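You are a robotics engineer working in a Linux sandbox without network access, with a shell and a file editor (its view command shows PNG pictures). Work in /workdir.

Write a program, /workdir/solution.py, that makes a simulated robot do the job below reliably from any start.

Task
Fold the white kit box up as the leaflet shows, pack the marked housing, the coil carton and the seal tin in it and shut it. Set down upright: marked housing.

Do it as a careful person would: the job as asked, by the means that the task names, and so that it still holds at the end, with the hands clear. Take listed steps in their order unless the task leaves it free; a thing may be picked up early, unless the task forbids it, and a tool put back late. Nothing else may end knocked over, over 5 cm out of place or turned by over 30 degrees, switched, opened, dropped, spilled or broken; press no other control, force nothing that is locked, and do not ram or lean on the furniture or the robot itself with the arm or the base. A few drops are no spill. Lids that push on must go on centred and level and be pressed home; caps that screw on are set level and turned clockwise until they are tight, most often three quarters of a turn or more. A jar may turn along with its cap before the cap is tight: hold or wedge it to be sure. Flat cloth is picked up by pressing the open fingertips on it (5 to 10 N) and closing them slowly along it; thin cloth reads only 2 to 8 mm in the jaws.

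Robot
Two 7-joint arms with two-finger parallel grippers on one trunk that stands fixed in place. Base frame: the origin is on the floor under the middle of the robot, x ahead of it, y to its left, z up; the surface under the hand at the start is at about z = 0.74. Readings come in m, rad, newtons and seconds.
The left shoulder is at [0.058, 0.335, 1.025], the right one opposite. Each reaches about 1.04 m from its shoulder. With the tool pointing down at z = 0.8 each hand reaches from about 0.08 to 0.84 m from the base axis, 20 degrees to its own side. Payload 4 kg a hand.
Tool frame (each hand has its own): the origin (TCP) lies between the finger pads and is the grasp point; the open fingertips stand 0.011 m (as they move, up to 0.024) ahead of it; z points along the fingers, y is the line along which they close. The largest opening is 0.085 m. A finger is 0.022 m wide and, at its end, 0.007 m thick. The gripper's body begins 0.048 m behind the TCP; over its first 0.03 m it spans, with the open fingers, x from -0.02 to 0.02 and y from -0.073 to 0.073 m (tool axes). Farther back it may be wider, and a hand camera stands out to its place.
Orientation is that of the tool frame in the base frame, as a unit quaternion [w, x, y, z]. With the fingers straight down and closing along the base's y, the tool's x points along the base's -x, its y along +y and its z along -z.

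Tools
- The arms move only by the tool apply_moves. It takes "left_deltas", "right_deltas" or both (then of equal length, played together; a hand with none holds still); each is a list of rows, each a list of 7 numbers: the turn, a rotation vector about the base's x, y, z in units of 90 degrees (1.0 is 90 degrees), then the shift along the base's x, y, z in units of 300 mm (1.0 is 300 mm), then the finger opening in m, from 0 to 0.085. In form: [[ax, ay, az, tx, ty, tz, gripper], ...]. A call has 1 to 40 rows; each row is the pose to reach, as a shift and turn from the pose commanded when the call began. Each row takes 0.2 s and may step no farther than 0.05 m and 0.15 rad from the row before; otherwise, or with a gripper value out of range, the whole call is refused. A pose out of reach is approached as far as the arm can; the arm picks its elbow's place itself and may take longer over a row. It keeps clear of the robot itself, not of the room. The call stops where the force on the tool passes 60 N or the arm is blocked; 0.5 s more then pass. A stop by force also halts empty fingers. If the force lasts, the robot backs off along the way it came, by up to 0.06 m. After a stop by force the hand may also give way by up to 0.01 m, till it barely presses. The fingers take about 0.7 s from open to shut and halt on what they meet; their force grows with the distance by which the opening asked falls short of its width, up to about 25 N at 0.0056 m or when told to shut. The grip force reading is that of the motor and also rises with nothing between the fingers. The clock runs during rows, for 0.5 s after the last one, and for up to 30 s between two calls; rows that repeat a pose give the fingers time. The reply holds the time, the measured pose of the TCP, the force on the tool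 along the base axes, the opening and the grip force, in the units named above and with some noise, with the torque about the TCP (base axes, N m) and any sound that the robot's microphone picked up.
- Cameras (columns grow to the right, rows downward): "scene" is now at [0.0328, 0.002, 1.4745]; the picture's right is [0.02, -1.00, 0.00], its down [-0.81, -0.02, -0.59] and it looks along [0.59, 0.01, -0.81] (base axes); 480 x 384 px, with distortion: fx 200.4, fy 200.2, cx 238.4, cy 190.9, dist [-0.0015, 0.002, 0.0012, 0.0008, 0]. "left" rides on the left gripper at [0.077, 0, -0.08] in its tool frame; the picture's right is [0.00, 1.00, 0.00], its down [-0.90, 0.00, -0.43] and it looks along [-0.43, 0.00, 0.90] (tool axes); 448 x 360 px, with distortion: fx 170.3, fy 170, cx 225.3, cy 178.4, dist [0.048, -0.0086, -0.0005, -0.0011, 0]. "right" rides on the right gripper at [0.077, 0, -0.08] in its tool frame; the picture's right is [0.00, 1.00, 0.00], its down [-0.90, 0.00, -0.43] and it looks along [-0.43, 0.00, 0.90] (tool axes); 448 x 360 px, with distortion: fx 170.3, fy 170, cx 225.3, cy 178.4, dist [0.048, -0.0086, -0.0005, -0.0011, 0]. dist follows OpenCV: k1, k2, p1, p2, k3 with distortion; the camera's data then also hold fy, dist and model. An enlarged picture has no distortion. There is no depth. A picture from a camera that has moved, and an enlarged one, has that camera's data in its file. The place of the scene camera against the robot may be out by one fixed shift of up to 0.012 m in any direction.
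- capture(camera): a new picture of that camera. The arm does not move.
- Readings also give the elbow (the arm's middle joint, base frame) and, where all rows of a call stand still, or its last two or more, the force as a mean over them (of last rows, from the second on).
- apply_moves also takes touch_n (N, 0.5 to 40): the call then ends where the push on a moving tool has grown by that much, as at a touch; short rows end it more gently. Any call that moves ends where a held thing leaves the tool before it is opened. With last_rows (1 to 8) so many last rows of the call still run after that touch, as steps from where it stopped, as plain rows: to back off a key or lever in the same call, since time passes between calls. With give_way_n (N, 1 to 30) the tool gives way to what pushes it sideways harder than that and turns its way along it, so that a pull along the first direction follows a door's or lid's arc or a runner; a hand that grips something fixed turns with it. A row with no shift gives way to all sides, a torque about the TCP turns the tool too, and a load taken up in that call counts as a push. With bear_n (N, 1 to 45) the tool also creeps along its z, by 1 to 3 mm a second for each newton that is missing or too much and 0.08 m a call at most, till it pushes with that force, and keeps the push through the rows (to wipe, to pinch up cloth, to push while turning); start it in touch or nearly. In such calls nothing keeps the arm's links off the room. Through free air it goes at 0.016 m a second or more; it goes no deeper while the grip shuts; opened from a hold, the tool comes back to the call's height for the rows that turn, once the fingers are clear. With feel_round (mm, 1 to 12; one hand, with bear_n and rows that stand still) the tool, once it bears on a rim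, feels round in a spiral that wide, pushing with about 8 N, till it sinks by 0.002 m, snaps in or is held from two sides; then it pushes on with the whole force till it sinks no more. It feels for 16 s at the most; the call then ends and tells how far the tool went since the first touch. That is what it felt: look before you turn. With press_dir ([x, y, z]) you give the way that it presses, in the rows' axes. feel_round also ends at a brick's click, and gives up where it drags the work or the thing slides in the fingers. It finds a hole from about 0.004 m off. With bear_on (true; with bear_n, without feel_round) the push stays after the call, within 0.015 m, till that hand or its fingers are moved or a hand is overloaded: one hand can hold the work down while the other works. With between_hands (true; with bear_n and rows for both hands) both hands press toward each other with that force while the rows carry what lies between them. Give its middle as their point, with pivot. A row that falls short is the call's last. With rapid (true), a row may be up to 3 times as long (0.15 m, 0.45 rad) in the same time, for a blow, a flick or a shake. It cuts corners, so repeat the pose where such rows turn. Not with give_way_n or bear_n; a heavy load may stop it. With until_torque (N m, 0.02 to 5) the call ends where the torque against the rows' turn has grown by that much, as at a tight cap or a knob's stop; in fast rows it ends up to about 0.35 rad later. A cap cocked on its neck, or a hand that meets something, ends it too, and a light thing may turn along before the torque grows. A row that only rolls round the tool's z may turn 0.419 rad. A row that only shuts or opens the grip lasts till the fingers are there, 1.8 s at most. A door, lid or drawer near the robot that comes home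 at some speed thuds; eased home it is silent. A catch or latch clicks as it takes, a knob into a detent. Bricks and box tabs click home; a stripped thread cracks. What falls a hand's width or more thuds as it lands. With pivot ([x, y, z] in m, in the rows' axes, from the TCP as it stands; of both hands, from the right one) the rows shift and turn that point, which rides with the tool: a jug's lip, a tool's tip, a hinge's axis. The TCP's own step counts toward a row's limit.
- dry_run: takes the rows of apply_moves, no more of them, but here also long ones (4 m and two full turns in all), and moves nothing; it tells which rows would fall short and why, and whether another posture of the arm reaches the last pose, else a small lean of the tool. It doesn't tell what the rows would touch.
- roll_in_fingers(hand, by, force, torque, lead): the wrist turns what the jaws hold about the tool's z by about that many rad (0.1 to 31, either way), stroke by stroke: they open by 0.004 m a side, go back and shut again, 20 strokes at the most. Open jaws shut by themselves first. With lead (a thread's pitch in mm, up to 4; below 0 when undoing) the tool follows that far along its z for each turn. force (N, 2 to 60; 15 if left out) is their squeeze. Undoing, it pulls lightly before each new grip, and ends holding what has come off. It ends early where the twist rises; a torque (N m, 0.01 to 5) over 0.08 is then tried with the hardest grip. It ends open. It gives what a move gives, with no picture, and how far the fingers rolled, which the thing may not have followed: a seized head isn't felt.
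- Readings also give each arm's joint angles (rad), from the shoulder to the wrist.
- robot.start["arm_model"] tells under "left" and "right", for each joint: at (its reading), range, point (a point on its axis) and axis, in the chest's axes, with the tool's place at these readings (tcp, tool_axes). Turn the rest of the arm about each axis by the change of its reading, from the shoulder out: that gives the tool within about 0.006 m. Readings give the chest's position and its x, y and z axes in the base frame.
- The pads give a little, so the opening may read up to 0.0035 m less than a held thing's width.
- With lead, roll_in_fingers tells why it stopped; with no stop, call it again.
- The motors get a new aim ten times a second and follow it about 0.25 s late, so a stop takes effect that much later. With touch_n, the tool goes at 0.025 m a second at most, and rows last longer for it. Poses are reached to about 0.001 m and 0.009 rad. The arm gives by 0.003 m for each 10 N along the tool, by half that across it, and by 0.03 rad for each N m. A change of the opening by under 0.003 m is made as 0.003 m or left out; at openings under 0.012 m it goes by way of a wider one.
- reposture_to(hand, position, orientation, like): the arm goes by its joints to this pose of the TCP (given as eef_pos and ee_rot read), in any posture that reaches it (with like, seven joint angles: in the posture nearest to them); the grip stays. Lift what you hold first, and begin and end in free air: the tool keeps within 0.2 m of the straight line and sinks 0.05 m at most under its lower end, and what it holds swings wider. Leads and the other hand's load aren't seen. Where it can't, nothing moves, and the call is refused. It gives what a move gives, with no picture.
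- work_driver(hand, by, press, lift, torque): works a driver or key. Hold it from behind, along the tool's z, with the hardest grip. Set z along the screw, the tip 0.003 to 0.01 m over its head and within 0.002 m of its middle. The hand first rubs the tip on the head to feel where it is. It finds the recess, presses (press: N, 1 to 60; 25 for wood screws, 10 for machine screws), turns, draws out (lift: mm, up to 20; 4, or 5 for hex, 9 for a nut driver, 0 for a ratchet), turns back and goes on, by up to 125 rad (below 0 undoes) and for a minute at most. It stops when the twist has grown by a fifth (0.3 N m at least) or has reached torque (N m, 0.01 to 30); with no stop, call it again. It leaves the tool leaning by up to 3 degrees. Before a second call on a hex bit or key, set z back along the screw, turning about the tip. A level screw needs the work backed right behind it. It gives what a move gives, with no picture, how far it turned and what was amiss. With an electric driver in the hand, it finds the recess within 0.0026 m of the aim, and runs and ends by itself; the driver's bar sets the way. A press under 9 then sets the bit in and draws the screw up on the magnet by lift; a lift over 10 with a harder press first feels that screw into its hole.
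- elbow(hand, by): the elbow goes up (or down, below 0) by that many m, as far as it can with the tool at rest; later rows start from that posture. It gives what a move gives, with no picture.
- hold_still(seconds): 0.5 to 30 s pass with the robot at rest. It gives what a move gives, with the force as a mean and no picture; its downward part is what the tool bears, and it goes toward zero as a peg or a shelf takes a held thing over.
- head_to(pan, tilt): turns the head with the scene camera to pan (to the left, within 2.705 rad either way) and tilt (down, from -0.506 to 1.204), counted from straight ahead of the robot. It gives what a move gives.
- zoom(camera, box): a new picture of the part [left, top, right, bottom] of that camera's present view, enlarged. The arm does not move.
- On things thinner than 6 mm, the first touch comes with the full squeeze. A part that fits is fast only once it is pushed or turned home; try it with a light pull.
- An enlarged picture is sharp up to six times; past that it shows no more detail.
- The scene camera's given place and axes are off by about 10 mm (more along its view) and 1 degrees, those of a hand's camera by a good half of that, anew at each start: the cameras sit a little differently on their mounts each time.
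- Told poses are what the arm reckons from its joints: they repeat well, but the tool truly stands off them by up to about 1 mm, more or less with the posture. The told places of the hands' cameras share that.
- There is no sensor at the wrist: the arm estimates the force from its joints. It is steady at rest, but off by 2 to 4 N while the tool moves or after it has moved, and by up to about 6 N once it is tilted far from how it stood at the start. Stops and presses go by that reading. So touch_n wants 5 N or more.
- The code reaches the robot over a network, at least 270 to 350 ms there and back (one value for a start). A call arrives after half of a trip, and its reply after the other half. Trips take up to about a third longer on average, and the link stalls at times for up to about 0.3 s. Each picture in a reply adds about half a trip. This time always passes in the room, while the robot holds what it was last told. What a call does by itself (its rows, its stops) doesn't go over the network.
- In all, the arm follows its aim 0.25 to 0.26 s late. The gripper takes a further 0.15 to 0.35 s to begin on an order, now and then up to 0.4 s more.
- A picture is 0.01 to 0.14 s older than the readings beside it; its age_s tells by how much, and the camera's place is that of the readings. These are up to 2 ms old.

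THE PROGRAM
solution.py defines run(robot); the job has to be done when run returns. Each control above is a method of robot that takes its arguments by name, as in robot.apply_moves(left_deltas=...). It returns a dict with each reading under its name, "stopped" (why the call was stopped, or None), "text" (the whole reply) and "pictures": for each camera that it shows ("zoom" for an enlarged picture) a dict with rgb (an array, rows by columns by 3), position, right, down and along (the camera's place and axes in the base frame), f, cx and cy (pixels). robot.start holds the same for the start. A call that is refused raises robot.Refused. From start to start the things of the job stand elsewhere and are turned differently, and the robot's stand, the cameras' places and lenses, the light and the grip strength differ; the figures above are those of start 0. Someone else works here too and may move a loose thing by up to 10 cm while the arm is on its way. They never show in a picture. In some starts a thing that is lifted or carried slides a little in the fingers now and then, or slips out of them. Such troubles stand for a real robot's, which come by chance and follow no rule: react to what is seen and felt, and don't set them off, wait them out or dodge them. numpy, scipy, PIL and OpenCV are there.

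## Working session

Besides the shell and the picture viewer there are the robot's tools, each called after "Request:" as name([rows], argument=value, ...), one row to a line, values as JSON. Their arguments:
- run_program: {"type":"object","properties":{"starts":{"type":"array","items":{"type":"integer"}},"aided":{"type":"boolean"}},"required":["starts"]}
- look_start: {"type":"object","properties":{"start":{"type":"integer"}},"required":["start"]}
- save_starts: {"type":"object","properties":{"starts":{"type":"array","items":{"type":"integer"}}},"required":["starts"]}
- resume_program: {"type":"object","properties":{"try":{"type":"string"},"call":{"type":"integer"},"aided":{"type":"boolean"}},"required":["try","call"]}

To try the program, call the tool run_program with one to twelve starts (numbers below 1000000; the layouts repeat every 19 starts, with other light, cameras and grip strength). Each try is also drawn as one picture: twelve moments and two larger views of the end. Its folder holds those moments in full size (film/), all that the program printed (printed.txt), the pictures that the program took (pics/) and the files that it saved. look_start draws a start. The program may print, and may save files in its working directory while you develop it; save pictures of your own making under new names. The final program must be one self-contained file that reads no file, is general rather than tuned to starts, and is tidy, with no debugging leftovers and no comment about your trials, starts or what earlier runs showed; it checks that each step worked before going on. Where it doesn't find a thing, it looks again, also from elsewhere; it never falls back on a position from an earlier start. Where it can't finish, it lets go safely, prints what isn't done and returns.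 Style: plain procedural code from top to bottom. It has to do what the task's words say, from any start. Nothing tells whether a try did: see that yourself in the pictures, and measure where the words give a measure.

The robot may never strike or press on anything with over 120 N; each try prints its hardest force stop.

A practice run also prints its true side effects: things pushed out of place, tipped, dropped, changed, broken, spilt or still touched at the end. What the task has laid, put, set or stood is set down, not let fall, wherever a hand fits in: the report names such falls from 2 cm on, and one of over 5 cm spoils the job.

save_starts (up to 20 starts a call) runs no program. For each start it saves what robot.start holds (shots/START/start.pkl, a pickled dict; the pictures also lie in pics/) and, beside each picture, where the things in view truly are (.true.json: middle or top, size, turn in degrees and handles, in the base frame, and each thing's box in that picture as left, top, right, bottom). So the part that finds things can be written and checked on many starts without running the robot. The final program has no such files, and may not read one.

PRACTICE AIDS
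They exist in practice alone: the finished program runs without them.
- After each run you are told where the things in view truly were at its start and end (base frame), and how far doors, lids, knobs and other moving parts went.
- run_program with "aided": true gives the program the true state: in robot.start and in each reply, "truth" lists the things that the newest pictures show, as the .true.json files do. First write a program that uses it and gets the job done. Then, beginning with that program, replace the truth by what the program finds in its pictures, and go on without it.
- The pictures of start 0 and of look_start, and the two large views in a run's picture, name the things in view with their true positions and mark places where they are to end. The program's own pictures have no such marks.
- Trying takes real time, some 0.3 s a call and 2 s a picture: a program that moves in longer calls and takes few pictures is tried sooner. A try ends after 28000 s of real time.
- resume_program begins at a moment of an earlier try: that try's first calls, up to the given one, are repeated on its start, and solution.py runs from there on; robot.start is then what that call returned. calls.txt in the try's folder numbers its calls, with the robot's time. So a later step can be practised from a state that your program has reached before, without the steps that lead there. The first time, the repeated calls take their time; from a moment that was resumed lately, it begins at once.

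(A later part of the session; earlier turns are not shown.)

```bash
cd /workdir && cat dev/p1_motion.py
```

```text
"""Folds the white kit box up as its leaflet shows, packs it and shuts it.

Lengths are in mm, angles in degrees and forces in N. The box frame has its origin on the table
under the middle of the box's floor, y toward the lid and z up.
"""
import re

import cv2
import numpy as np
from scipy.optimize import least_squares
from scipy.spatial.transform import Rotation as Rot

HANDS = ('left', 'right')
SIDE = {'left': 1, 'right': -1}
PARK = {'left': (400, 450, 1000), 'right': (400, -380, 1000)}
POSTURE = {'left': (-1.2, 0.38, -1.15, 1.79, 0.37, 1.21, 2.39), 'right': (-1.09, 0.36, -1.24, 1.84, 0.37, 1.2, 2.18)}
SHOULDER = {'left': (58, 335, 1025), 'right': (58, -335, 1025)}
WRIST = 310  # behind the TCP
PAN, TILT = 0.12, 1.03  # the head's, in rad
CARD = 3.0
ITEMS = {'marked housing': (58, 27, 22), 'coil carton': (50, 36, 30), 'seal tin': (48, 48, 21)}
LABEL_RADIUS = 21.0  # of the tin's green label

# What is known so far: the robot, its last reply, the hands' aims, the box's place and its folds.
S = {}


class Snag(Exception):
    """A step did not go as it should."""


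# ---------------------------------------------------------------- poses

def vec(*values):
    return np.array(values, float)


def cs(angle):
    return np.cos(np.radians(angle)), np.sin(np.radians(angle))


def wrap(angle):
    return (angle + 180) % 360 - 180


def about_z(angle):
    return Rot.from_euler('z', angle, degrees=True)


def to_base(points, place=None):
    x, y, yaw = S['place'] if place is None else place
    return about_z(yaw).apply(points) + (x, y, S['table'])


def to_box(points):
    x, y, yaw = S['place']
    return about_z(-yaw).apply(np.asarray(points) - (x, y, S['table']))


def reach_of_tips(gap):
    """How far the fingertips stand ahead of the TCP."""
    return np.sqrt(57.5 ** 2 - (gap / 2 - 5.5) ** 2) - 34.3


def down(yaw=0, lean=0, toward=0):
    """The tool pointing down, turned by yaw, its body leaning toward a direction in the plane."""
    c, s = cs(toward)
    return Rot.from_rotvec(lean * vec(-s, c, 0), degrees=True) * about_z(yaw) * Rot.from_euler('y', 180, degrees=True)


def base_pose(point, turn, gap=0, offset=(0, 0, 0)):
    """The pose that brings a point of the tool (offset from between the fingertips) to a point of the base frame.

    The hand leans forward where its wrist would come nearer to a shoulder than the elbow allows.
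    """
    while True:
        tcp = np.asarray(point) - turn.apply(vec(*offset) + (0, 0, reach_of_tips(gap)))
        if min(np.linalg.norm(tcp - turn.apply([0, 0, WRIST]) - SHOULDER[hand]) for hand in HANDS) > 256:
            return tcp, turn, gap
        turn = Rot.from_euler('y', 0.5, degrees=True) * turn


def pose(point, turn, gap=0, offset=(0, 0, 0)):
    """The same with point and turn given in the box frame."""
    return base_pose(to_base(vec(*point)), about_z(S['place'][2]) * turn, gap, offset)


def shifted(hand, by):
    """The hand's present aim, shifted along the box's axes."""
    point, turn, gap = S[hand]
    return point + about_z(S['place'][2]).apply(vec(*by)), turn, gap


def measured(hand):
    reply = S['reply']
    w, x, y, z = reply[hand + '_ee_rot']
    gap = float(np.clip(1000 * reply[hand + '_gripper_width'], 0, 85))
    return 1000 * vec(*reply[hand + '_eef_pos']), Rot.from_quat([x, y, z, w]), gap


def tips(hand):
    """Where the middle between the fingertips is, in the base frame."""
    point, turn, gap = measured(hand)
    return point + turn.apply([0, 0, reach_of_tips(gap)])


def bearing(hand):
    """The upward force on the hand."""
    return S['reply'][hand + '_wrist_force'][2]


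# ---------------------------------------------------------------- moving

def cut_into_rows(paths, step):
    """Equally long lists of poses for the hands, no two neighbours farther apart than a row may go."""
    rows = {hand: [S[hand]] for hand in paths}
    for i in range(max(map(len, paths.values()))):
        legs = {hand: (rows[hand][-1], path[min(i, len(path) - 1)]) for hand, path in paths.items()}
        count = max(max(np.linalg.norm(b[0] - a[0]) / step, (b[1] * a[1].inv()).magnitude() / 0.13) for a, b in legs.values())
        count = max(1, int(np.ceil(count - 1e-6)))
        for hand, (a, b) in legs.items():
            turn = (b[1] * a[1].inv()).as_rotvec()
            for share in np.arange(1, count + 1) / count:
                rows[hand].append((a[0] + share * (b[0] - a[0]), Rot.from_rotvec(share * turn) * a[1], b[2]))
    return {hand: rows[hand][1:] for hand in rows}


def as_deltas(hand, rows):
    start, start_turn, _ = S[hand]
    return [np.r_[(turn * start_turn.inv()).as_rotvec() / (np.pi / 2), (point - start) / 300, gap / 1000].tolist()
            for point, turn, gap in rows]


def move(step=35, touch=None, roughly=False, **paths):
    """Takes one hand or both through a pose or a list of poses. With touch, tells whether it ended at a touch."""
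    rows = cut_into_rows({hand: path if isinstance(path, list) else [path] for hand, path in paths.items()}, step)
    options = {'touch_n': touch} if touch else {}
    while any(rows.values()):
        count = sum(np.cumprod([all((rows[hand][i][1] * S[hand][1].inv()).magnitude() < 2.8 for hand in rows)
                                for i in range(min(40, max(map(len, rows.values()))))]))
        deltas = {hand + '_deltas': as_deltas(hand, rows[hand][:count]) for hand in rows}
        reply = S['reply'] = S['robot'].apply_moves(**deltas, **options)
        S['heard'] += str(reply.get('heard', ''))
        stop, short = reply['stopped'], re.search(r'(left|right) hand out of reach.*?row (\d+)', reply['text'])
        if stop:
            aims = {hand: S[hand] for hand in HANDS}
            for hand in HANDS:
                S[hand] = (*measured(hand)[:2], aims[hand][2])
            if touch and 'as was asked' in stop:
                return True
            if 'held thing left' not in stop:
                raise Snag(stop)
            # Card that slides off a finger ends a call too, and both hands' aims are then set anew.
            done = int(re.search(r'row (\d+)', stop).group(1)) - 1
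            rows = cut_into_rows({hand: rows[hand][done:] if hand in rows else [aims[hand]] for hand in HANDS}, step)
            continue
        done = int(short.group(2)) if short else count
        for hand in rows:
            S[hand], rows[hand] = rows[hand][done - 1], rows[hand][done:]
        if short:
            hand = short.group(1)
            missing = np.linalg.norm(S[hand][0] - measured(hand)[0])
            S[hand] = (*measured(hand)[:2], S[hand][2])
            if missing > (25 if rows[hand] else 4):
                if roughly:
                    return False
                raise Snag('the %s hand does not reach' % hand)
            rows = cut_into_rows(rows, step)
    return False


def wait(seconds):
    S['reply'] = S['robot'].hold_still(seconds=seconds)


def raised(hand, height):
    """The hand's present aim, moved straight up until its fingertips are at least that high over the table."""
    point, turn, gap = S[hand]
    now = (point + turn.apply([0, 0, reach_of_tips(gap)]))[2] - S['table']
    return point + (0, 0, max(0, height - now)), turn, gap


def way_back(hand, goal, height):
    """The way straight up and on to a goal pose, turning the way round that takes the wrist off its stop."""
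    lifted = raised(hand, height)
    wound = np.degrees(2.0 - S['reply'][hand + '_joint angles'][6])
    if wound < 120:
        return [lifted, goal]
    return [lifted, ((lifted[0] + goal[0]) / 2, about_z(-SIDE[hand] * wound / 2) * lifted[1], goal[2]), goal]


def park(hands=HANDS):
    """Takes hands up and out of the head's view of the table."""
    move(**{hand: way_back(hand, (vec(*PARK[hand]), down(40 * SIDE[hand]), 85), 110) for hand in hands})


def turn_head(pan):
    if pan != S['pan']:
        S['robot'].head_to(pan=pan, tilt=TILT)
        S['pan'], S['head'] = pan, camera_of(S['robot'].capture(camera='scene')['pictures']['scene'], 'scene')


def get_ready():
    """Parks the arms in a posture that leaves the wrists room to turn, and turns the head to the table."""
    move(roughly=True, **{hand: (vec(*PARK[hand]), down(40 * SIDE[hand]), 85) for hand in HANDS})
    for hand in HANDS:
        if np.abs(vec(*S['reply'][hand + '_joint angles']) - POSTURE[hand]).max() > 1.2:
            S[hand] = vec(*PARK[hand]), down(40 * SIDE[hand]), 85
            x, y, z, w = S[hand][1].as_quat()
            S['reply'] = S['robot'].reposture_to(hand=hand, position=(S[hand][0] / 1000).tolist(),
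                                                 orientation=[w, x, y, z], like=list(POSTURE[hand]))
    turn_head(PAN)
```

```bash
cd /workdir && cat dev/p2_vision.py | sed -n 1,330p
```

```text
# ---------------------------------------------------------------- the box's shape

def box_panels():
    """Each panel's parent, a point on its crease, the way it points away from that, and its outline on the flat blank."""
    def mirrored(*half):
        return list(half) + [(-x, y) for x, y in reversed(half)]

    panels = {
        'floor': (None, (0, 0), (0, 1), mirrored((81.5, -61.5), (81.5, 61.5))),
        'front wall': ('floor', (0, -61.5), (0, -1), mirrored((81.5, -61.5), (81.5, -104.5))),
        'wall top': ('front wall', (0, -104.5), (0, -1), mirrored((78.3, -104.5), (78.3, -111.3))),
        'inner wall': ('wall top', (0, -111.3), (0, -1), mirrored(
            (77.5, -111.3), (74.5, -151), (61, -151), (60, -153.5), (28, -153.5), (27, -151))),
        'back wall': ('floor', (0, 61.5), (0, 1), mirrored((80.7, 61.5), (80.7, 104.6))),
        'lid': ('back wall', (0, 104.6), (0, 1), mirrored((77.3, 104.6), (77.3, 217.8))),
        'flap': ('lid', (0, 217.8), (0, 1), mirrored((71.5, 217.8), (60.5, 251.8))),
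    }
    for sx in (-1, 1):
        def sided(*points):
            return [(sx * x, y) for x, y in points]

        panels['side', sx] = ('floor', (sx * 81.5, 0), (sx, 0), sided((81.5, -58.3), (123.3, -58.3), (123.3, 58.3), (81.5, 58.3)))
        panels['wing', sx] = ('lid', (sx * 77.3, 0), (sx, 0), sided(
            (77.3, 110), (88, 116), (98, 125), (106, 136), (111.3, 148), (111.3, 197), (77.3, 210)))
        for sy, end in ((-1, 112.3), (1, 107.7)):
            panels['ear', sx, sy] = (('side', sx), (0, sy * 58.3), (0, sy), sided(
                (83.7, sy * 58.3), (122, sy * 58.3), (122, sy * (end - 19.3)), (112, sy * end), (83.7, sy * end)))
    return panels


def cut_edges(name):
    """For each edge of a panel: is it bare cut card (dark), and not a crease (white)?"""
    outline = np.array(PANELS[name][3])
    middles = (outline + np.roll(outline, -1, 0)) / 2
    creases = [(at, way) for other, (parent, at, way, _) in PANELS.items() if parent and name in (other, parent)]
    return np.all([np.abs((middles - at) @ way) > 0.1 for at, way in creases], 0)


PANELS = box_panels()
BLANK_MIDDLE = (0, 50)
CUT = {name: cut_edges(name) for name in PANELS}


def fold(name):
    return S['folds'].get(name, 0)


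def front(wall, top, inner):
    return {'front wall': wall, 'wall top': top, 'inner wall': inner}


def lid(back, top, flap):
    return {'back wall': back, 'lid': top, 'flap': flap}


def folded(folds):
    """The under and upper face of each panel in the box frame, for the given fold angles."""
    frames, faces = {None: (np.eye(3), np.zeros(3))}, {}
    for name, (parent, at, way, outline) in PANELS.items():
        turn, shift = frames[parent]
        if folds.get(name):
            bend = cv2.Rodrigues(np.radians(folds[name]) * vec(way[1], -way[0], 0))[0]
            crease = vec(*at, CARD / 2)
            turn, shift = turn @ bend, shift + turn @ (crease - bend @ crease)
        frames[name] = turn, shift
        under = np.array(outline) @ turn[:, :2].T + shift
        faces[name] = under, under + CARD * turn[:, 2]
    return faces


# ---------------------------------------------------------------- pictures

def camera_of(picture, name):
    return {'name': name, 'rgb': picture['rgb'], 'at': 1000 * vec(*picture['position']), 'f': picture['f'],
            'axes': np.array([picture['right'], picture['down'], picture['along']], float),
            'centre': vec(picture['cx'], picture['cy'])}


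def project(view, points, error=None):
    """Pixels of base-frame points, allowing for the camera's error: a shift, a turn and a change of focal length in per cent."""
    error = S['error'][view['name']] if error is None else error
    seen = (np.asarray(points) - view['at']) @ view['axes'].T - error[:3]
    seen = seen @ cv2.Rodrigues(np.radians(error[3:6]))[0]
    return view['f'] * (1 + error[6] / 100) * seen[..., :2] / np.maximum(seen[..., 2:], 20) + view['centre']


def ramp(values, low, high):
    return np.clip((values - low) / (high - low), 0, 1)


def colours(image):
    """The colours of the white card and of the table in a picture that shows both."""
    pixels = image[::3, ::3].reshape(-1, 3)
    warmth = pixels[:, 0] / (pixels[:, 2] + 10)
    wood = np.median(pixels[warmth >= np.percentile(warmth, 80)], 0)
    bright = pixels[pixels.min(1) >= min(1.9 * wood[2], np.percentile(pixels.min(1), 98))]
    return np.median(bright[bright[:, 1] >= np.median(bright[:, 1])], 0), wood


def whiteness(image, wood, enough):
    """1 on white card, which is paler than the table by enough; 0 on the table, on cut edges and on coloured things."""
    grey = wood.min() / wood.max()
    pale = (image.min(2) / image.max(2) - grey) / (1 - grey)
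    return (ramp(pale, 0.3, enough) * ramp(image.min(2), 0.8 * wood.min(), 1.2 * wood.min())).astype(np.float32)


def clear_of_robot(view):
    """1 where neither arm stands in the picture."""
    def corners(x, y, z):
        return np.array([(i, j, k) for i in x for j in y for k in z], float)

    clear = np.ones(view['rgb'].shape[:2], np.uint8)
    for hand in HANDS:
        point, turn, gap = measured(hand)
        parts = [np.r_[corners((-16, 16), (side * (gap / 2 - 4), side * (gap / 2 + 16)), [reach_of_tips(gap) + 4]),
                       corners((-22, 22), (0, side * (gap / 4 + 56)), [-45, -80])] for side in (-1, 1)]
        if hand != view['name']:
            parts += [corners((-44, 44), (-46, 46), (-55, -160)), corners((0, 102), (-22, 22), (-62, -112)),
                      corners((0, 92), (-54, 54), (-140, -200)), corners((-50, 50), (-50, 50), (-140, -360))]
        parts = [point + turn.apply(part) for part in parts]
        if hand != view['name']:
            cube = corners(*[(-52, 52)] * 3)
            parts.append(np.r_[cube + point + turn.apply([0, 0, -310]), cube + 1000 * vec(*S['reply'][hand + '_elbow'])])
        for part in parts:
            if ((part - view['at']) @ view['axes'][2]).min() > 0:
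                cv2.fillConvexPoly(clear, cv2.convexHull(project(view, part).astype(np.int32)), 0)
    return clear.astype(np.float32)


def worked_up(view, shows_card):
    """A view with the maps that the searches need; its image is balanced so that the white card reads 1."""
    image = cv2.GaussianBlur(view['rgb'].astype(np.float32), (0, 0), 0.6) + 1
    if shows_card:
        S['colours'][view['name']] = colours(image)
    card, wood = S['colours'][view['name']]
    # The head also sees walls in shade; the hands see the table's sheen.
    white = whiteness(image / card, wood / card, 0.6 if view['name'] == 'scene' else 0.85)
    return {**view, 'image': image / card, 'wood': wood / card, 'white': white, 'clear': clear_of_robot(view)}


def take(name, frame, shows_card=True):
    reply = S['robot'].zoom(camera=name, box=[int(edge) for edge in frame])
    return worked_up(camera_of(reply['pictures']['zoom'], name), shows_card)


def head_view(points):
    """The head's picture of a group of base-frame points."""
    size = vec(*S['head']['rgb'].shape[1::-1])
    pixels = project(S['head'], points)
    half = size * np.clip((np.ptp(pixels, axis=0) / size).max(), 1 / 6, 1) / 2
    middle = np.clip((pixels.min(0) + pixels.max(0)) / 2, half, size - half)
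    return take('scene', np.r_[middle - half, middle + half])


# ---------------------------------------------------------------- finding the box

def drawn(view, place, folds, error=None):
    """The whiteness that the box would have in a view."""
    height, width = view['white'].shape
    canvas = np.zeros((2 * height, 2 * width), np.uint8)
    c, s = cs(place[2])
    turn, shift = np.array([[c, s, 0], [-s, c, 0], [0, 0, 1]]), vec(place[0], place[1], S['table'])
    eye = (view['at'] - shift) @ turn.T
    faces = folded(folds)
    for name in sorted(faces, key=lambda n: (faces[n][0][:, 2].max() > 8, -np.linalg.norm(faces[n][0].mean(0) - eye))):
        under, upper = faces[name]
        far, near = (under, upper) if (eye - under[0]) @ (upper[0] - under[0]) > 0 else (upper, under)
        far, near = np.round(32 * project(view, np.array([far, near]) @ turn + shift, error) + 8).astype(np.int32)
        for i, cut in enumerate(CUT[name]):
            j = (i + 1) % len(near)
            cv2.fillConvexPoly(canvas, np.array([near[i], near[j], far[j], far[i]]), 0 if cut else 255, shift=4)
        cv2.fillPoly(canvas, [near], 255, shift=4)
    return cv2.resize(canvas, (width, height), interpolation=cv2.INTER_AREA).astype(np.float32) / 255


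def mismatch(view, place, folds, blur, error=None):
    """The picture less the drawn box, blurred by so many pixels and thinned out to match."""
    difference = cv2.GaussianBlur(view['clear'] * (view['white'] - drawn(view, place, folds, error)), (0, 0), blur)
    return difference[::int(blur), ::int(blur)].ravel()


def adjust(misfit, values, scales, spreads, blurs):
    """Damped least squares, coarse to fine. misfit(values, blur) is made small; spreads tie the values to their start."""
    start, values = vec(*values), vec(*values)
    for blur in blurs:
        steps = np.diag(scales) * np.sqrt(blur)
        slopes = np.array([(misfit(values + step, blur) - misfit(values - step, blur)) / (2 * step.sum()) for step in steps])
        used = np.abs(slopes).max(0) > 0
        slopes = slopes[:, used].astype(float)
        for _ in range(4):
            rest = misfit(values, blur)[used]
            weighted = slopes / (1 + (rest / 0.3) ** 2)
            tie = 0.3 / np.square(spreads)
            values -= np.linalg.solve(weighted @ slopes.T + np.diag(tie), weighted @ rest + tie * (values - start))
    return values


def agreement(view, place, folds, blur=4):
    """How well the drawn box's edges show in the picture (1 at best), and the share of them that is in clear view."""
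    def edges(image):
        return cv2.GaussianBlur(image, (0, 0), blur) - cv2.GaussianBlur(image, (0, 0), 2.5 * blur)

    expected = edges(drawn(view, place, folds))
    clear = cv2.erode(view['clear'], np.ones((int(5 * blur),) * 2))
    in_view = (clear * expected ** 2).sum() + 1e-6
    return (clear * expected * edges(view['white'])).sum() / in_view, in_view / ((expected ** 2).sum() + 1e-6)


GRID = np.stack(np.mgrid[60:940:4, -440:700:4], -1).astype(float)  # the base frame's x and y, in cells of 4 mm


def from_above(view, image, height=0):
    """An image of a view, laid out on GRID at a height over the table."""
    pixels = project(view, np.dstack([GRID, np.full(GRID.shape[:2], S['table'] + height)])).astype(np.float32)
    return cv2.remap(image, pixels[..., 0], pixels[..., 1], cv2.INTER_LINEAR)


def search_table(view, yaws, folds):
    """The place anywhere on the table where the box fits the picture best."""
    seen = from_above(view, view['clear'] * (2 * view['white'] - 1))
    row, column, half = 95, 140, 75
    best = []
    for yaw in yaws:
        shape = from_above(view, drawn(view, (*GRID[row, column], yaw), folds))
        shape = shape[row - half:row + half + 1, column - half:column + half + 1]
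        pattern = 3 * shape - 2 * cv2.dilate(shape, np.ones((13, 13)))
        score = cv2.filter2D(seen, -1, pattern, borderType=cv2.BORDER_CONSTANT)
        best.append((score.max(), *GRID[np.unravel_index(score.argmax(), score.shape)], yaw))
    return vec(*max(best)[1:])


def fit_box(view, place, folds, free=()):
    """The box's place and the angles of the free folds, fitted to a view."""
    def angles(values):
        return {**folds, **dict(zip(free, values[3:]))}

    values = adjust(lambda v, blur: mismatch(view, v[:3], angles(v), blur), [*place] + [folds[name] for name in free],
                    [0.7, 0.7, 0.4] + [1.5] * len(free), [30, 30, 15] + [6] * len(free), (8, 3, 1.5))
    return values[:3], angles(values)


def table_view():
    return head_view([(x, y, S['table']) for x in (170, 840) for y in (-330, 560)])


def box_view(folds):
    points = np.concatenate([upper for _, upper in folded(folds).values()])
    return head_view(to_base(np.r_[points + (25, 25, 0), points - (25, 25, 0)]))


def lid_guesses():
    """How a lid that has been lifted may stand: as last seen, shut, caught on the front wall, or sprung back more or less."""
    if 'back wall' not in S['folds']:
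        return []
    last = lid(fold('back wall'), fold('lid'), fold('flap'))
    return [last, lid(87, 93, 86), lid(85, 78, 88), lid(80, 68, 70), lid(53, 46, 57), lid(53, 50, 40), lid(50, 14, 55), lid(5, 0, 55)]


def find_box(yaws):
    """Looks for the box all over the table and where it last lay, if need be with the head turned, and keeps its place."""
    for pan in (PAN, PAN, PAN + 0.35, PAN - 0.35):
        turn_head(pan)
        view = table_view()
        turn_head(PAN)
        shapes = [{**S['folds'], **guess} for guess in lid_guesses() or [{}]]
        fits = [(fit_box(view, place, folds)[0], folds) for folds in shapes
                for place in (search_table(view, yaws, folds), S['place']) if place is not None]
        best = max(fits, key=lambda fit: agreement(view, *fit))
        quality, share = agreement(view, *best)
        if quality > 0.55 and share > 0.25:
            S['place'], S['folds'] = best
            return view
        park()
    raise Snag('the box is not to be seen')


def look(*guesses):
    """Fits the box anew in the head's picture. Of the guesses at some folds (the likeliest first) the best is refined."""
    known, guesses = S['folds'], guesses or lid_guesses()
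    likeliest = {**known, **guesses[0]} if guesses else known
    sides = [name for name in known if name[0] == 'side' and known[name] > 60 and known.get('wall top', 0) < 80]
    view = box_view(likeliest)
    place, folds = fit_box(view, S['place'], likeliest, sides)
    if guesses:
        best = min(guesses, key=lambda guess: np.square(mismatch(view, place, {**folds, **guess}, 2)).sum())
        place, folds = fit_box(view, place, {**folds, **best}, list(dict.fromkeys([*best, *sides])))
    quality, share = agreement(view, place, folds)
    if quality < 0.45 or share < 0.1:
        raise Snag('the box does not look as it should')
    S['place'], S['folds'] = place, folds


def angle_of(name, likely):
    """Measures a fold."""
    look(*({name: angle} for angle in (likely, *range(0, 130, 10))))
    return S['folds'][name]


def calibrate(stations):
    """Measures how the cameras sit on their mounts, from pictures of the flat blank taken at stations round it."""
    views = []
    middle = to_base(vec(*BLANK_MIDDLE, 0))
    for hand in stations:
        for x, y, z, yaw in stations[hand]:
            move(**{hand: base_pose(middle + (x, y, z), down(yaw), 85)}, roughly=True)
            views.append(take(hand, (56, 0, 392, 270)))
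        park([hand])
    views.append(box_view({}))
    names = [*stations, 'scene']

    def errors(values):
        return dict(zip(names, values[3:].reshape(-1, 7)))

    def misfit(values, blur):
        return np.concatenate([(0.25 if view['name'] == 'right' else 1) * mismatch(view, values[:3], {}, blur, errors(values)[view['name']])
                               for view in views])

    values = adjust(misfit, np.r_[S['place'], np.zeros(7 * len(names))],
                    [0.7, 0.7, 0.4] + [0.7, 0.7, 1.5, 0.1, 0.1, 0.2, 0.4] * len(names),
                    [100, 100, 10] + [6, 6, 8, 0.6, 0.6, 0.6, 1] * len(stations) + [12, 12, 25, 1.2, 1.2, 1.2, 2], (20, 8, 3, 1.5))
    errors_before = dict(S['error'])
    S['error'].update(errors(values))
    if any(agreement(view, values[:3], {}, 1.5)[0] < (0.25 if view['name'] == 'right' else 0.5) for view in views):
        S['error'] = errors_before
        raise Snag('the pictures of the blank do not agree')
    S['place'] = values[:3]


# ---------------------------------------------------------------- finding the things to pack
```

```bash
cd /workdir && cat dev/dbg.py; ls runs | tail -20; grep -n -E "roll|narrow|upright|down|pinch|drag|top |open|SNAG|front" runs/074_start201/log.txt | head -60
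```

```text
# ======================================================== practice wrapper
import pickle, time, traceback
np.set_printoptions(precision=1, suppress=True, linewidth=200)
LOG = []; D = {'n': 0, 'truth': {}, 'saves': {}}
def log(*a):
    LOG.append(' '.join(str(x) for x in a)); open('log.txt', 'w').write('\n'.join(LOG) + '\n')
NAMES = {'left side': ('side', -1), 'right side': ('side', 1), 'left front ear': ('ear', -1, -1), 'right front ear': ('ear', 1, -1), 'left back ear': ('ear', -1, 1), 'right back ear': ('ear', 1, 1), 'front wall': 'front wall', 'wall top': 'wall top', 'inner wall': 'inner wall', 'back wall': 'back wall', 'lid': 'lid', 'lid flap': 'flap', 'left lid wing': ('wing', -1), 'right lid wing': ('wing', 1)}
SHORT = dict(zip(NAMES.values(), 'Ls Rs LFe RFe LBe RBe F T I B Lid Fl Lw Rw'.split()))
PIV = {'left side': (-81.5, 0), 'right side': (81.5, 0), 'front wall': (0, -61.5), 'back wall': (0, 61.5)}
def true_state(r=None):
    T = {t['name']: t for t in (r or S['reply']).get('truth', [])}
    folds = {NAMES[n[14:]]: t['now'] for n, t in T.items() if n[14:] in NAMES}
    if 'white kit box' not in T: return None, folds, T
    b = T['white kit box']; A = [(0, 0)]; B = [b['centre'][:2]]
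    for n, p in PIV.items():
        if 'white kit box ' + n in T: A.append(p); B.append(T['white kit box ' + n]['pivot'][:2])
    A = np.array(A, float); B = 1000 * np.array(B); yaw = b['yaw']
    if len(A) > 2:
        a = (A - A.mean(0)) @ [1, 1j]; c = (B - B.mean(0)) @ [1, 1j]
        yaw += wrap(np.degrees(np.angle((c * a.conj()).sum())) - yaw) * 0.5
    xy = B.mean(0) - about_z(yaw).apply([*A.mean(0), 0])[:2]
    return vec(*xy, yaw), folds, T
def ftxt(f): return ' '.join('%s=%.0f' % (SHORT[k], f[k]) for k in SHORT if k in f and abs(f[k]) > 0.6)
def state(tag=''):
    p, f, T = true_state(); r = S['reply']
    if S.get('place') is None: return
    h = ' '.join('%s %s F%s g%.0f' % (k[0].upper(), ','.join('%.0f' % v for v in to_box(tips(k))), ','.join('%.0f' % v for v in about_z(-S['place'][2]).apply(r[k + '_wrist_force'])), measured(k)[2]) for k in HANDS)
    log('  %s t%.0f' % (tag, r['t']), ftxt(f), '' if p is None else 'off %.1f,%.1f,%.1f' % (*to_box([*p[:2], 0])[:2], wrap(p[2] - S['place'][2])), '|', h)
class Spy:
    def __init__(s, robot): s.r = robot; s.start = robot.start; s.Refused = robot.Refused; D['calls'] = 0
    def __getattr__(s, k):
        def call(**kw):
            r = getattr(s.r, k)(**kw); D['calls'] += 1
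            if k == 'zoom' and 'truth' in r: S['reply']['truth'] = r['truth']
            if r.get('stopped') and 'as was asked' not in r['stopped']: log('   STOP', r['stopped'][:70])
            for key in r:
                if 'out of reach' in key or key == 'heard': log('   KEY', key, str(r[key])[:150])
            return r
        return call
_take = take
def take(name, frame, *a):
    v = _take(name, frame, *a); D['n'] += 1
    keep = {k: v[k] for k in ('name', 'rgb', 'at', 'f', 'axes', 'centre')}
    rep = {k: x for k, x in S['reply'].items() if k not in ('pictures', 'text')}
    if D.get('keep'): pickle.dump({'view': keep, 'reply': rep, 'S': {k: x for k, x in S.items() if k not in ('robot', 'reply', 'head', 'held')}}, open('v%03d.pkl' % D['n'], 'wb'))
    return v
def checkpoint(tag):
    D['saves'][tag] = (S['reply']['t'], pickle.dumps({k: ({**x, 'rgb': np.zeros(x['rgb'].shape[:2] + (0,))} if k == 'head' else x) for k, x in S.items() if k not in ('robot', 'reply')}))
    pickle.dump(D['saves'], open('saves.pkl', 'wb'))

_agreement = agreement
def agreement(*a):
    D['q'] = _agreement(*a); return D['q']
_look = look
def look(*a):
    b = S['place']
    try: _look(*a)
    finally:
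        p, f, T = true_state()
        log('  look v%d moved %.1f q%.2f s%.2f' % (D['n'], np.linalg.norm(S['place'][:2] - b[:2]), *D['q']), '' if p is None else 'err %.1f,%.1f,%.1f' % (*to_box([*p[:2], 0])[:2], wrap(p[2] - S['place'][2])), *['%s=%.0f(%s)' % (SHORT[n], fold(n), '%.0f' % f[n] if n in f else '?') for n in (a[0] if a else (lid_guesses() or [()])[0])])
def steps(*fs):
    for f in fs:
        checkpoint(f.__name__); log(f.__name__); f()
def item_views():
    v = table_view()
    for n in ITEMS:
        at = spot(v, n); log(n, at)
        for z, yaw in ((110, -10), (60, -90)):
            move(right=base_pose((*at, S['table'] + z), down(yaw), 85), roughly=True); take('right', (56, 0, 392, 270))
        head_view([(*at, 750)])
    park()
def item_log(tag, name, place=0):
    t = true_state()[2].get(name); txt = ''
    if t is not None:
        c = 1000 * vec(*t['centre']); p, q, g = measured('right')
        if place is None: txt = 'NONE res %.1f' % np.abs(D.get('fit', vec(9))).mean()
        elif place: txt = 'err %s tilt %.0f res %.1f' % (vec(*(place[0] - c), (heading(place[1].apply([1, 0, 0])) - t['yaw'] + 90) % 180 - 90), np.degrees(np.arccos(min(1, place[1].apply([0, 0, 1])[2]))), np.abs(D['fit']).mean())
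        else: txt = 'in tool %s' % q.inv().apply(c - p)
        txt += ' box %s yaw %.0f' % (to_box(c), t['yaw'] - S['place'][2]) + ''.join(' %s=%s' % (k, t[k]) for k in t if 'tilt' in k)
    log('  %s %s t%.0f' % (tag, name[-6:], S['reply']['t']), txt, 'g%.1f F%.0f fz%.0f tipz %.1f' % (measured('right')[2], S['reply']['right_grasp_force'], bearing('right'), tips('right')[2] - S['table']))
def skip(what):
    if D.get('from') and what != D['from']: return True
    D['from'] = None
    if what == D.get('until'): raise Exception('until')
    checkpoint(what); log(what.upper()); D['keep'] = what[:4] in ('pack', 'shut')
_run = run
def drop(name, x, y, yaw=None):
    pick_up(name, table_view())
    y0 = S['held']['yaw']
    turn = about_z((min(SPOTS[name][2], key=lambda goal: abs(goal - y0)) if yaw is None else yaw) - y0) * S['right'][1]
    w = S['held']['width']
    move(step=25, right=holding(to_base((x, y, 0)), turn, CARRY))
    move(right=[(*S['right'][:2], w + 16)] * 7); S['held'] = None
    move(right=raised('right', 110)); park(); table_view(); item_log('dropped at %d %d' % (x, y), name)
def job_from(what, until=None):
    keep = dict(S); r = S['robot']
    global begin
    begin = lambda robot: None
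    D['from'] = what; D['until'] = until; _run(r)
def truth_views(name):
    table_view(); t = true_state()[2].get(name)
    if t is None: log('unseen', name); return
    at = 1000 * vec(*t['centre'])[:2]
    for k in (0, 60, 120, 175):
        hover(at, azimuth(at) - 12 - k, 85); hand_view()
    log(name, 'views to', D['n'], t); park()
def with_drops(robot, share=1.0):
    rng = np.random.default_rng(int(1e4 * robot.start['left_eef_pos'][0]) + int(1e4 * abs(robot.start['right_eef_pos'][1])) + int(100 * robot.start['pictures']['scene']['f']))
    done = set()
    def pack_dropping(name):
        if name not in done:
            done.add(name)
            if rng.random() < share:
                x = SPOTS[name][0] + rng.uniform(-35, 35); y = -58 + rng.uniform(-25, 35)
                drop(name, x, y, min(SPOTS[name][2], key=abs) - rng.uniform(-5, 30))
        pack(name)
    for i, st in enumerate(STEPS):
        if st[1] is pack: STEPS[i] = (st[0], pack_dropping, st[2])
    _run(Spy(robot))
def from_truth():
    turn_head(PAN); r = S['robot'].zoom(camera='scene', box=[100, 60, 380, 284]); S['reply']['truth'] = r['truth']
    p, f, T = true_state(); S['place'] = p; S['table'] = 740.0
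    S['folds'] = {**{n: 89 for n in PANELS if n[0] in ('side', 'ear')}, **front(90, 85, 95), ('wing', 1): 93, ('wing', -1): 93, 'flap': 55, **f}
    state('resumed')
def watch(n, dt=1.0):
    for i in range(n):
        wait(dt); S['reply']['truth'] = S['robot'].zoom(camera='scene', box=[180, 100, 300, 196])['truth']; state('watch')
072_start123
072_start124
072_start125
072_start126
072_start127
072_start128
073_start1013
073_start13579
073_start201
073_start2468
073_start314159
073_start317
073_start452
073_start5791
073_start588
073_start734
073_start86420
073_start869
074_start201
075_start201
39:  front push t358 Ls=79 Rs=75 LFe=87 RFe=90 LBe=88 RBe=88 off -0.6,0.6,-0.1 | L 2,45,5 F-6,10,28 g0 R 1,-120,8 F-2,-14,3 g63
40:  front curl t362 Ls=79 Rs=75 LFe=87 RFe=90 LBe=88 RBe=88 F=7 T=46 I=37 off -0.6,0.6,-0.1 | L 3,45,5 F-6,10,28 g0 R 1,-80,51 F-0,-5,0 g61
42:  front up t371 Ls=79 Rs=75 LFe=87 RFe=90 LBe=88 RBe=88 F=82 T=26 I=18 B=1 off -1.4,0.6,-0.3 | L 2,45,5 F-4,0,26 g0 R 1,-38,70 F-0,-3,1 g60
45:  roll t383 Ls=79 Rs=75 LFe=92 RFe=94 LBe=88 RBe=88 F=90 T=26 I=19 B=1 off -1.9,0.3,-0.1 | L 1,44,5 F-4,-0,25 g0 R 0,-76,43 F1,-5,-0 g60
47:  narrow t387 Ls=79 Rs=75 LFe=92 RFe=92 LBe=88 RBe=88 F=89 T=27 I=20 B=1 off -1.9,-0.2,-0.3 | L 2,43,5 F-4,-0,25 g0 R -45,-69,49 F1,-2,1 g42
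48:  upright t389 Ls=79 Rs=76 LFe=100 RFe=98 LBe=88 RBe=88 F=92 T=28 I=26 B=1 off -1.9,-0.2,-0.3 | L 2,43,5 F-4,-0,25 g0 R -45,-50,51 F-1,-4,2 g45
50:  down 33 t393 Ls=78 Rs=77 LFe=97 RFe=98 LBe=88 RBe=88 F=92 T=34 I=28 off -1.9,0.2,-0.3 | L 2,44,5 F-3,3,26 g0 R -44,-45,46 F1,-2,7 g45
51:  down 29 t395 Ls=79 Rs=79 LFe=100 RFe=100 LBe=88 RBe=88 F=92 T=39 I=28 off -1.9,0.2,-0.3 | L 2,44,5 F-3,3,26 g0 R -43,-48,37 F-2,-4,8 g39
52:  down 24 t397 Ls=78 Rs=79 LFe=106 RFe=107 LBe=88 RBe=88 F=93 T=42 I=30 off -1.9,0.2,-0.3 | L 2,44,5 F-2,3,25 g0 R -43,-48,29 F-1,-2,8 g39
53:  down 17 t399 Ls=79 Rs=79 LFe=102 RFe=102 LBe=88 RBe=88 F=90 T=43 I=39 off -1.9,0.2,-0.3 | L 2,44,5 F-2,3,25 g0 R -44,-50,24 F-2,-1,11 g41
54:  down 12 t401 Ls=79 Rs=79 LFe=97 RFe=97 LBe=88 RBe=88 F=86 T=42 I=49 off -1.9,0.2,-0.3 | L 2,44,5 F-2,3,25 g0 R -44,-52,20 F-0,-1,8 g42
55:  down 9 t402 Ls=80 Rs=80 LFe=93 RFe=93 LBe=88 RBe=88 F=83 T=44 I=55 off -1.7,-0.2,-0.2 | L 2,44,5 F-1,3,26 g0 R -44,-55,16 F-0,1,6 g42
56:  pinch t409 Ls=81 Rs=81 LFe=91 RFe=91 LBe=88 RBe=88 F=82 T=44 I=57 off -1.7,-0.2,-0.2 | L 2,44,5 F-1,3,25 g0 R -44,-56,16 F-0,0,6 g42
60:  drag t416 Ls=84 Rs=84 LFe=89 RFe=89 LBe=88 RBe=88 F=85 T=60 I=54 off -1.1,-0.5,-0.4 | L 2,45,5 F-3,2,28 g0 R -43,-55,4 F-2,1,15 g59
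61:  top 44 t421 Ls=87 Rs=87 LFe=89 RFe=89 LBe=88 RBe=88 F=86 T=75 I=56 off -1.1,-0.5,-0.4 | L 53,-57,49 F-4,2,10 g0 R -43,-58,2 F-1,-1,9 g70
62:  top 38 t423 Ls=89 Rs=89 LFe=89 RFe=89 LBe=88 RBe=87 F=87 T=83 I=59 off -2.0,-12.2,0.3 | L 52,-57,37 F-0,-0,-0 g0 R -43,-58,3 F-3,-5,19 g53
63:  top 32 t426 Ls=90 Rs=90 LFe=90 RFe=90 LBe=88 RBe=87 F=89 T=95 I=64 off -1.6,-12.7,-0.4 | L 51,-57,30 F-1,-0,-1 g0 R -43,-58,3 F-3,-5,18 g48
64:  top 26 t427 Ls=90 Rs=90 LFe=90 RFe=90 LBe=88 RBe=87 F=88 T=95 I=64 off -1.6,-12.7,-0.4 | L 52,-56,26 F1,2,0 g0 R -43,-58,3 F-3,-6,19 g48
65:  top 20 t428 Ls=90 Rs=90 LFe=90 RFe=90 LBe=88 RBe=87 F=88 T=95 I=64 off -1.1,-13.3,-0.6 | L 53,-56,21 F-1,4,4 g0 R -43,-59,2 F-3,-6,19 g48
67:  open t438 Ls=89 Rs=89 LFe=89 RFe=89 LBe=88 RBe=78 F=86 T=86 I=52 Rw=1 off -0.7,-20.3,-12.3 | L 52,-57,20 F1,1,-0 g0 R -45,-58,75 F1,-1,1 g30
69:SNAG roll the front wall over the tabs do not click home
73:  roll t469 Ls=81 Rs=82 LFe=87 RFe=88 LBe=88 RBe=78 F=60 T=58 I=36 off -1.5,0.2,-0.0 | L -0,42,5 F-7,2,27 g0 R -1,-75,42 F1,-0,-2 g60
75:  narrow t473 Ls=81 Rs=82 LFe=87 RFe=88 LBe=88 RBe=78 F=57 T=60 I=37 off -2.2,0.0,-0.6 | L -1,42,5 F-7,2,27 g0 R -46,-68,48 F-0,-1,-2 g42
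76:  upright t475 Ls=81 Rs=82 LFe=88 RFe=88 LBe=88 RBe=78 F=82 T=55 I=36 off -2.2,0.0,-0.6 | L -1,42,5 F-7,2,27 g0 R -46,-50,49 F1,-4,-1 g42
77:  down 33 t477 Ls=82 Rs=82 LFe=90 RFe=90 LBe=88 RBe=78 F=84 T=56 I=42 off -2.2,0.0,-0.6 | L -1,42,5 F-6,2,27 g0 R -46,-48,41 F-2,-3,-0 g40
79:  down 29 t482 Ls=86 Rs=86 LFe=89 RFe=89 LBe=88 RBe=78 F=85 T=69 I=48 off -2.0,-0.1,-0.6 | L -0,42,5 F-8,5,32 g0 R -45,-48,34 F-2,1,-0 g36
80:  down 24 t484 Ls=88 Rs=88 LFe=89 RFe=89 LBe=88 RBe=78 F=87 T=81 I=57 off -1.7,-0.5,-0.6 | L -0,42,5 F-7,4,32 g0 R -44,-49,24 F-1,1,-1 g31
81:  down 17 t486 Ls=89 Rs=89 LFe=89 RFe=89 LBe=88 RBe=78 F=88 T=90 I=63 off -1.5,-0.5,-0.7 | L -0,42,5 F-8,4,32 g0 R -45,-52,17 F-0,2,-2 g24
82:  down 12 t488 Ls=89 Rs=89 LFe=90 RFe=90 LBe=88 RBe=78 F=88 T=87 I=75 off -1.3,-0.8,-0.2 | L -0,41,6 F-7,3,32 g0 R -44,-54,13 F-1,5,-1 g20
83:  down 9 t490 Ls=88 Rs=88 LFe=90 RFe=90 LBe=88 RBe=78 F=88 T=79 I=89 off -1.0,-1.0,-0.1 | L 0,41,6 F-7,3,32 g0 R -44,-56,14 F-2,3,6 g17
84:  pinch t492 Ls=88 Rs=88 LFe=90 RFe=90 LBe=88 RBe=78 F=89 T=78 I=90 off -1.0,-1.0,-0.1 | L 0,41,6 F-7,3,32 g0 R -44,-56,14 F-1,3,6 g16
85:  drag t494 Ls=88 Rs=88 LFe=90 RFe=90 LBe=88 RBe=78 F=89 T=76 I=94 off -1.0,-1.0,-0.1 | L 0,41,6 F-6,3,31 g0 R -43,-56,8 F-5,-4,25 g17
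86:  top 44 t500 Ls=88 Rs=88 LFe=90 RFe=90 LBe=88 RBe=78 F=90 T=74 I=107 Rw=1 off -0.8,-1.0,-0.1 | L 53,-57,49 F-2,3,9 g0 R -43,-59,4 F-3,-8,20 g9
87:  top 38 t501 Ls=88 Rs=88 LFe=90 RFe=90 LBe=88 RBe=78 F=90 T=75 I=105 Rw=1 off -0.6,-0.9,-0.6 | L 53,-57,48 F-3,5,20 g0 R -43,-59,3 F-3,-8,20 g9
88:  top 32 t503 Ls=89 Rs=89 LFe=90 RFe=90 LBe=88 RBe=78 F=90 T=79 I=101 Rw=1 off -0.4,-0.9,-0.7 | L 52,-57,48 F-6,6,29 g0 R -42,-59,3 F-3,-8,20 g9
90:  top 26 t504 Ls=89 Rs=89 LFe=90 RFe=90 LBe=88 RBe=78 F=90 T=89 I=91 Rw=1 off -0.2,-1.1,-0.8 | L 53,-57,46 F-9,8,38 g0 R -42,-59,3 F-3,-8,18 g9
91:  open t509 Ls=90 Rs=90 LFe=90 RFe=90 LBe=88 RBe=78 F=90 T=96 I=85 B=-1 Rw=1 off -0.6,-2.3,-0.0 | L 53,-60,46 F-8,5,37 g0 R -44,-58,75 F-1,-1,-2 g30
121:SNAG pack the marked housing the marked housing is not in the fingers
133:  down ousing t683 in tool [ 0.8  0.4 14.6] box [-6.  4. 19.] yaw 90 tilt=0 g28.1 F26 fz0 tipz 11.1
147:  down carton t726 in tool [ 0.8 -0.1 17.6] box [-44.6   3.6  18. ] yaw 89 tilt=0 g50.4 F26 fz-0 tipz 15.9
158:  down al tin t759 in tool [-0.6 -0.2 19.4] box [39.5  3.8 13. ] yaw 13 tilt=0 g47.6 F25 fz0 tipz 12.1
172:SNAG shut the lid the lid does not come up
181:  flap down t871 Ls=90 Rs=90 LBe=88 RBe=80 T=93 I=86 B=1 Lid=47 Fl=104 Lw=96 Rw=96 off -7.7,-107.8,-1.2 | L -1,27,46 F-1,-1,0 g80 R 0,-57,49 F-1,-1,-2 g0
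186:SNAG shut the lid the box does not look as it should
195:  flap down t934 Ls=90 Rs=90 LBe=78 RBe=76 T=92 I=87 B=1 Lid=49 Fl=106 Lw=96 Rw=96 off -8.3,-103.6,-1.7 | L -0,28,45 F-1,1,0 g80 R 0,-57,49 F-1,-1,-0 g0
200:SNAG shut the lid the box does not look as it should
209:  flap down t998 Ls=90 Rs=90 LBe=75 RBe=76 T=92 I=87 Lid=43 Fl=99 Lw=96 Rw=96 off -10.9,-110.3,-0.6 | L -0,28,45 F-0,1,-0 g80 R 0,-57,48 F-2,-1,-3 g0
214:SNAG shut the lid the box does not look as it should
216:SNAG shut the lid the box does not look as it should
218:SNAG shut the lid the box does not look as it should
220:SNAG shut the lid the box does not look as it should
222:SNAG shut the lid the box does not look as it should
```

```bash
cd /workdir && for d in runs/06[5-9]_* runs/07[0-4]_*; do [ -f $d/log.txt ] && grep -H -E "^  (front curl|roll t)" $d/log.txt | grep -E "T=" | sed -E 's/runs\///; s/\/log.txt//; s/Ls=.*RBe=[0-9]+//' | cut -c1-140; done | head -90
```

```text
067_start105:  front curl t256  F=5 T=19 I=75 off -0.7,-0.8,-0.1 | L 4,43,4 F-5,10,29 g0 R 0,-79,50 F-1,-4,2 g61
067_start105:  roll t276  F=91 T=10 I=42 B=1 off -1.5,-0.9,-0.3 | L 3,43,5 F-4,1,27 g0 R -1,-76,42 F1,-3,1 g60
067_start108:  front curl t262  F=3 T=20 I=74 off 0.9,-0.3,-0.1 | L 3,43,5 F-6,9,30 g0 R 1,-80,51 F0,-4,4 g62
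067_start108:  roll t283  F=90 T=10 I=41 B=1 off 0.2,-0.3,-0.2 | L 2,43,5 F-5,1,28 g0 R -0,-76,43 F-0,-2,2 g61
067_start109:  front curl t253  F=2 T=23 I=72 off 0.2,-0.4,0.4 | L 2,44,5 F-7,9,32 g0 R 1,-79,52 F0,-3,2 g61
067_start109:  roll t275  F=90 T=11 I=40 B=1 off -0.3,-0.5,0.3 | L 1,44,5 F-4,-0,30 g0 R 1,-76,43 F-2,-3,0 g60
067_start74:  front curl t259  F=4 T=20 I=74 off -0.0,-0.7,0.3 | L 2,44,4 F-2,12,29 g0 R -0,-79,51 F-1,-3,4 g62
067_start74:  roll t280  F=91 T=10 I=40 B=1 off -1.1,-1.1,0.1 | L 1,43,5 F0,2,28 g0 R 0,-76,43 F1,-3,1 g61
067_start75:  front curl t264  F=4 T=17 I=70 off 0.3,-0.6,-0.3 | L 2,44,4 F-5,12,31 g0 R 1,-80,54 F-0,-3,1 g71
067_start75:  roll t285  F=89 T=10 I=43 B=1 off -0.9,-0.7,-0.2 | L 1,44,4 F-1,3,30 g0 R 1,-76,43 F-1,-3,0 g60
067_start76:  front curl t393  F=3 T=22 I=72 off 0.6,-0.7,0.1 | L 4,44,5 F-6,7,28 g0 R 1,-79,50 F1,-3,2 g61
067_start76:  roll t415  F=91 T=11 I=40 B=1 off -1.7,-1.1,-0.2 | L 2,43,5 F-3,-0,26 g0 R -0,-75,43 F-2,-2,0 g60
074_start201:  front curl t362  F=7 T=46 I=37 off -0.6,0.6,-0.1 | L 3,45,5 F-6,10,28 g0 R 1,-80,51 F-0,-5,0 g61
074_start201:  roll t383  F=90 T=26 I=19 B=1 off -1.9,0.3,-0.1 | L 1,44,5 F-4,-0,25 g0 R 0,-76,43 F1,-5,-0 g60
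074_start201:  roll t469  F=60 T=58 I=36 off -1.5,0.2,-0.0 | L -0,42,5 F-7,2,27 g0 R -1,-75,42 F1,-0,-2 g60
```

```bash
cd /workdir && sed -n 34,47p runs/074_start201/log.txt; ls runs/074_start201 runs/073_start201 | head -40; head -20 runs/073_start317/calls.txt; cat dev/sum.sh
```

```text
  ear over t326 Ls=78 Rs=75 RFe=156 LBe=88 RBe=88 off -1.1,0.7,-0.2 | L 2,45,5 F-7,3,27 g0 R 56,-32,11 F-1,-4,0 g0
  look v33 moved 0.4 q0.97 s0.73 err -1.2,0.9,-0.1 RFe=92(90)
  ear over t342 Ls=79 Rs=75 LFe=152 RFe=90 LBe=88 RBe=88 off -1.0,0.5,-0.1 | L 2,45,5 F-6,2,27 g0 R -55,-32,11 F-1,-3,-1 g0
  look v34 moved 0.2 q0.97 s0.74 err -0.6,0.6,-0.1 LFe=89(87)
RAISE THE FRONT WALL
  front push t358 Ls=79 Rs=75 LFe=87 RFe=90 LBe=88 RBe=88 off -0.6,0.6,-0.1 | L 2,45,5 F-6,10,28 g0 R 1,-120,8 F-2,-14,3 g63
  front curl t362 Ls=79 Rs=75 LFe=87 RFe=90 LBe=88 RBe=88 F=7 T=46 I=37 off -0.6,0.6,-0.1 | L 3,45,5 F-6,10,28 g0 R 1,-80,51 F-0,-5,0 g61
  look v35 moved 1.0 q0.98 s0.64 err -1.6,0.6,-0.3 F=-2(1) T=8(20) I=32(16)
  front up t371 Ls=79 Rs=75 LFe=87 RFe=90 LBe=88 RBe=88 F=82 T=26 I=18 B=1 off -1.4,0.6,-0.3 | L 2,45,5 F-4,0,26 g0 R 1,-38,70 F-0,-3,1 g60
  look v36 moved 0.6 q0.98 s0.72 err -1.9,0.3,-0.1 F=43(44) T=13(20) I=26(17)
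ROLL THE FRONT WALL OVER
  roll t383 Ls=79 Rs=75 LFe=92 RFe=94 LBe=88 RBe=88 F=90 T=26 I=19 B=1 off -1.9,0.3,-0.1 | L 1,44,5 F-4,-0,25 g0 R 0,-76,43 F1,-5,-0 g60
  look v37 moved 0.5 q0.94 s0.62 err -1.9,-0.2,-0.3 F=90(90) T=11(26) I=40(19)
  narrow t387 Ls=79 Rs=75 LFe=92 RFe=92 LBe=88 RBe=88 F=89 T=27 I=20 B=1 off -1.9,-0.2,-0.3 | L 2,43,5 F-4,-0,25 g0 R -45,-69,49 F1,-2,1 g42
runs/073_start201:
calls.txt
film
film.png
pics
printed.txt
solution.py

runs/074_start201:
calls.txt
film
film.png
log.txt
pics
printed.txt
saves.pkl
solution.py
v055.pkl
v056.pkl
v057.pkl
v058.pkl
v059.pkl
v060.pkl
v061.pkl
v062.pkl
v063.pkl
v064.pkl
v065.pkl
v066.pkl
v067.pkl
v068.pkl
v069.pkl
v070.pkl
v071.pkl
v072.pkl
v073.pkl
v074.pkl
v075.pkl
v076.pkl
v077.pkl
1 2.4 s apply_moves
2 3.8 s head_to
3 4.2 s capture
4 5.6 s apply_moves
5 5.9 s zoom
6 9.3 s apply_moves
7 9.7 s zoom
8 14.1 s apply_moves
9 14.4 s zoom
10 18.4 s apply_moves
11 18.9 s zoom
12 21.3 s zoom
13 26.0 s apply_moves
14 27.8 s apply_moves
15 36.4 s apply_moves
16 40.0 s apply_moves
17 40.3 s zoom
18 43.0 s apply_moves
19 43.3 s zoom
20 45.6 s apply_moves
#!/bin/bash
cd /workdir; n=${1:-$(ls -d runs/* | sort | tail -1 | cut -c6-8)}; date
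for d in runs/${n}_*; do echo "== ${d#*_}: $(tail -1 $d/log.txt) | $(tail -1 $d/printed.txt | cut -c1-40) | $(grep -E '^  open t' $d/log.txt | grep -oE ' (T|I)=[0-9]+' | tr -d '\n') | arcs $(grep -E '^  (push|arc) t' $d/log.txt | awk '{if($1=="push"){delete a; for(i=3;i<=NF;i++) if(split($i,k,"=")==2) a[k[1]]=k[2]} else {o="none"; for(i=3;i<=NF;i++) if(split($i,k,"=")==2 && k[1]~/^(Ls|Rs|Lw|Rw|Fl)$/ && k[2]-a[k[1]]>2) o=$i; printf "%s ", o}}') | $(grep -E '^  shut t' $d/log.txt | grep -oE ' (B|Lid|Fl)=[0-9]+' | tr -d '\n')"; grep -E "SNAG|ERR|out of reach|clearing" $d/log.txt | cut -c1-170 | uniq -c; done
```

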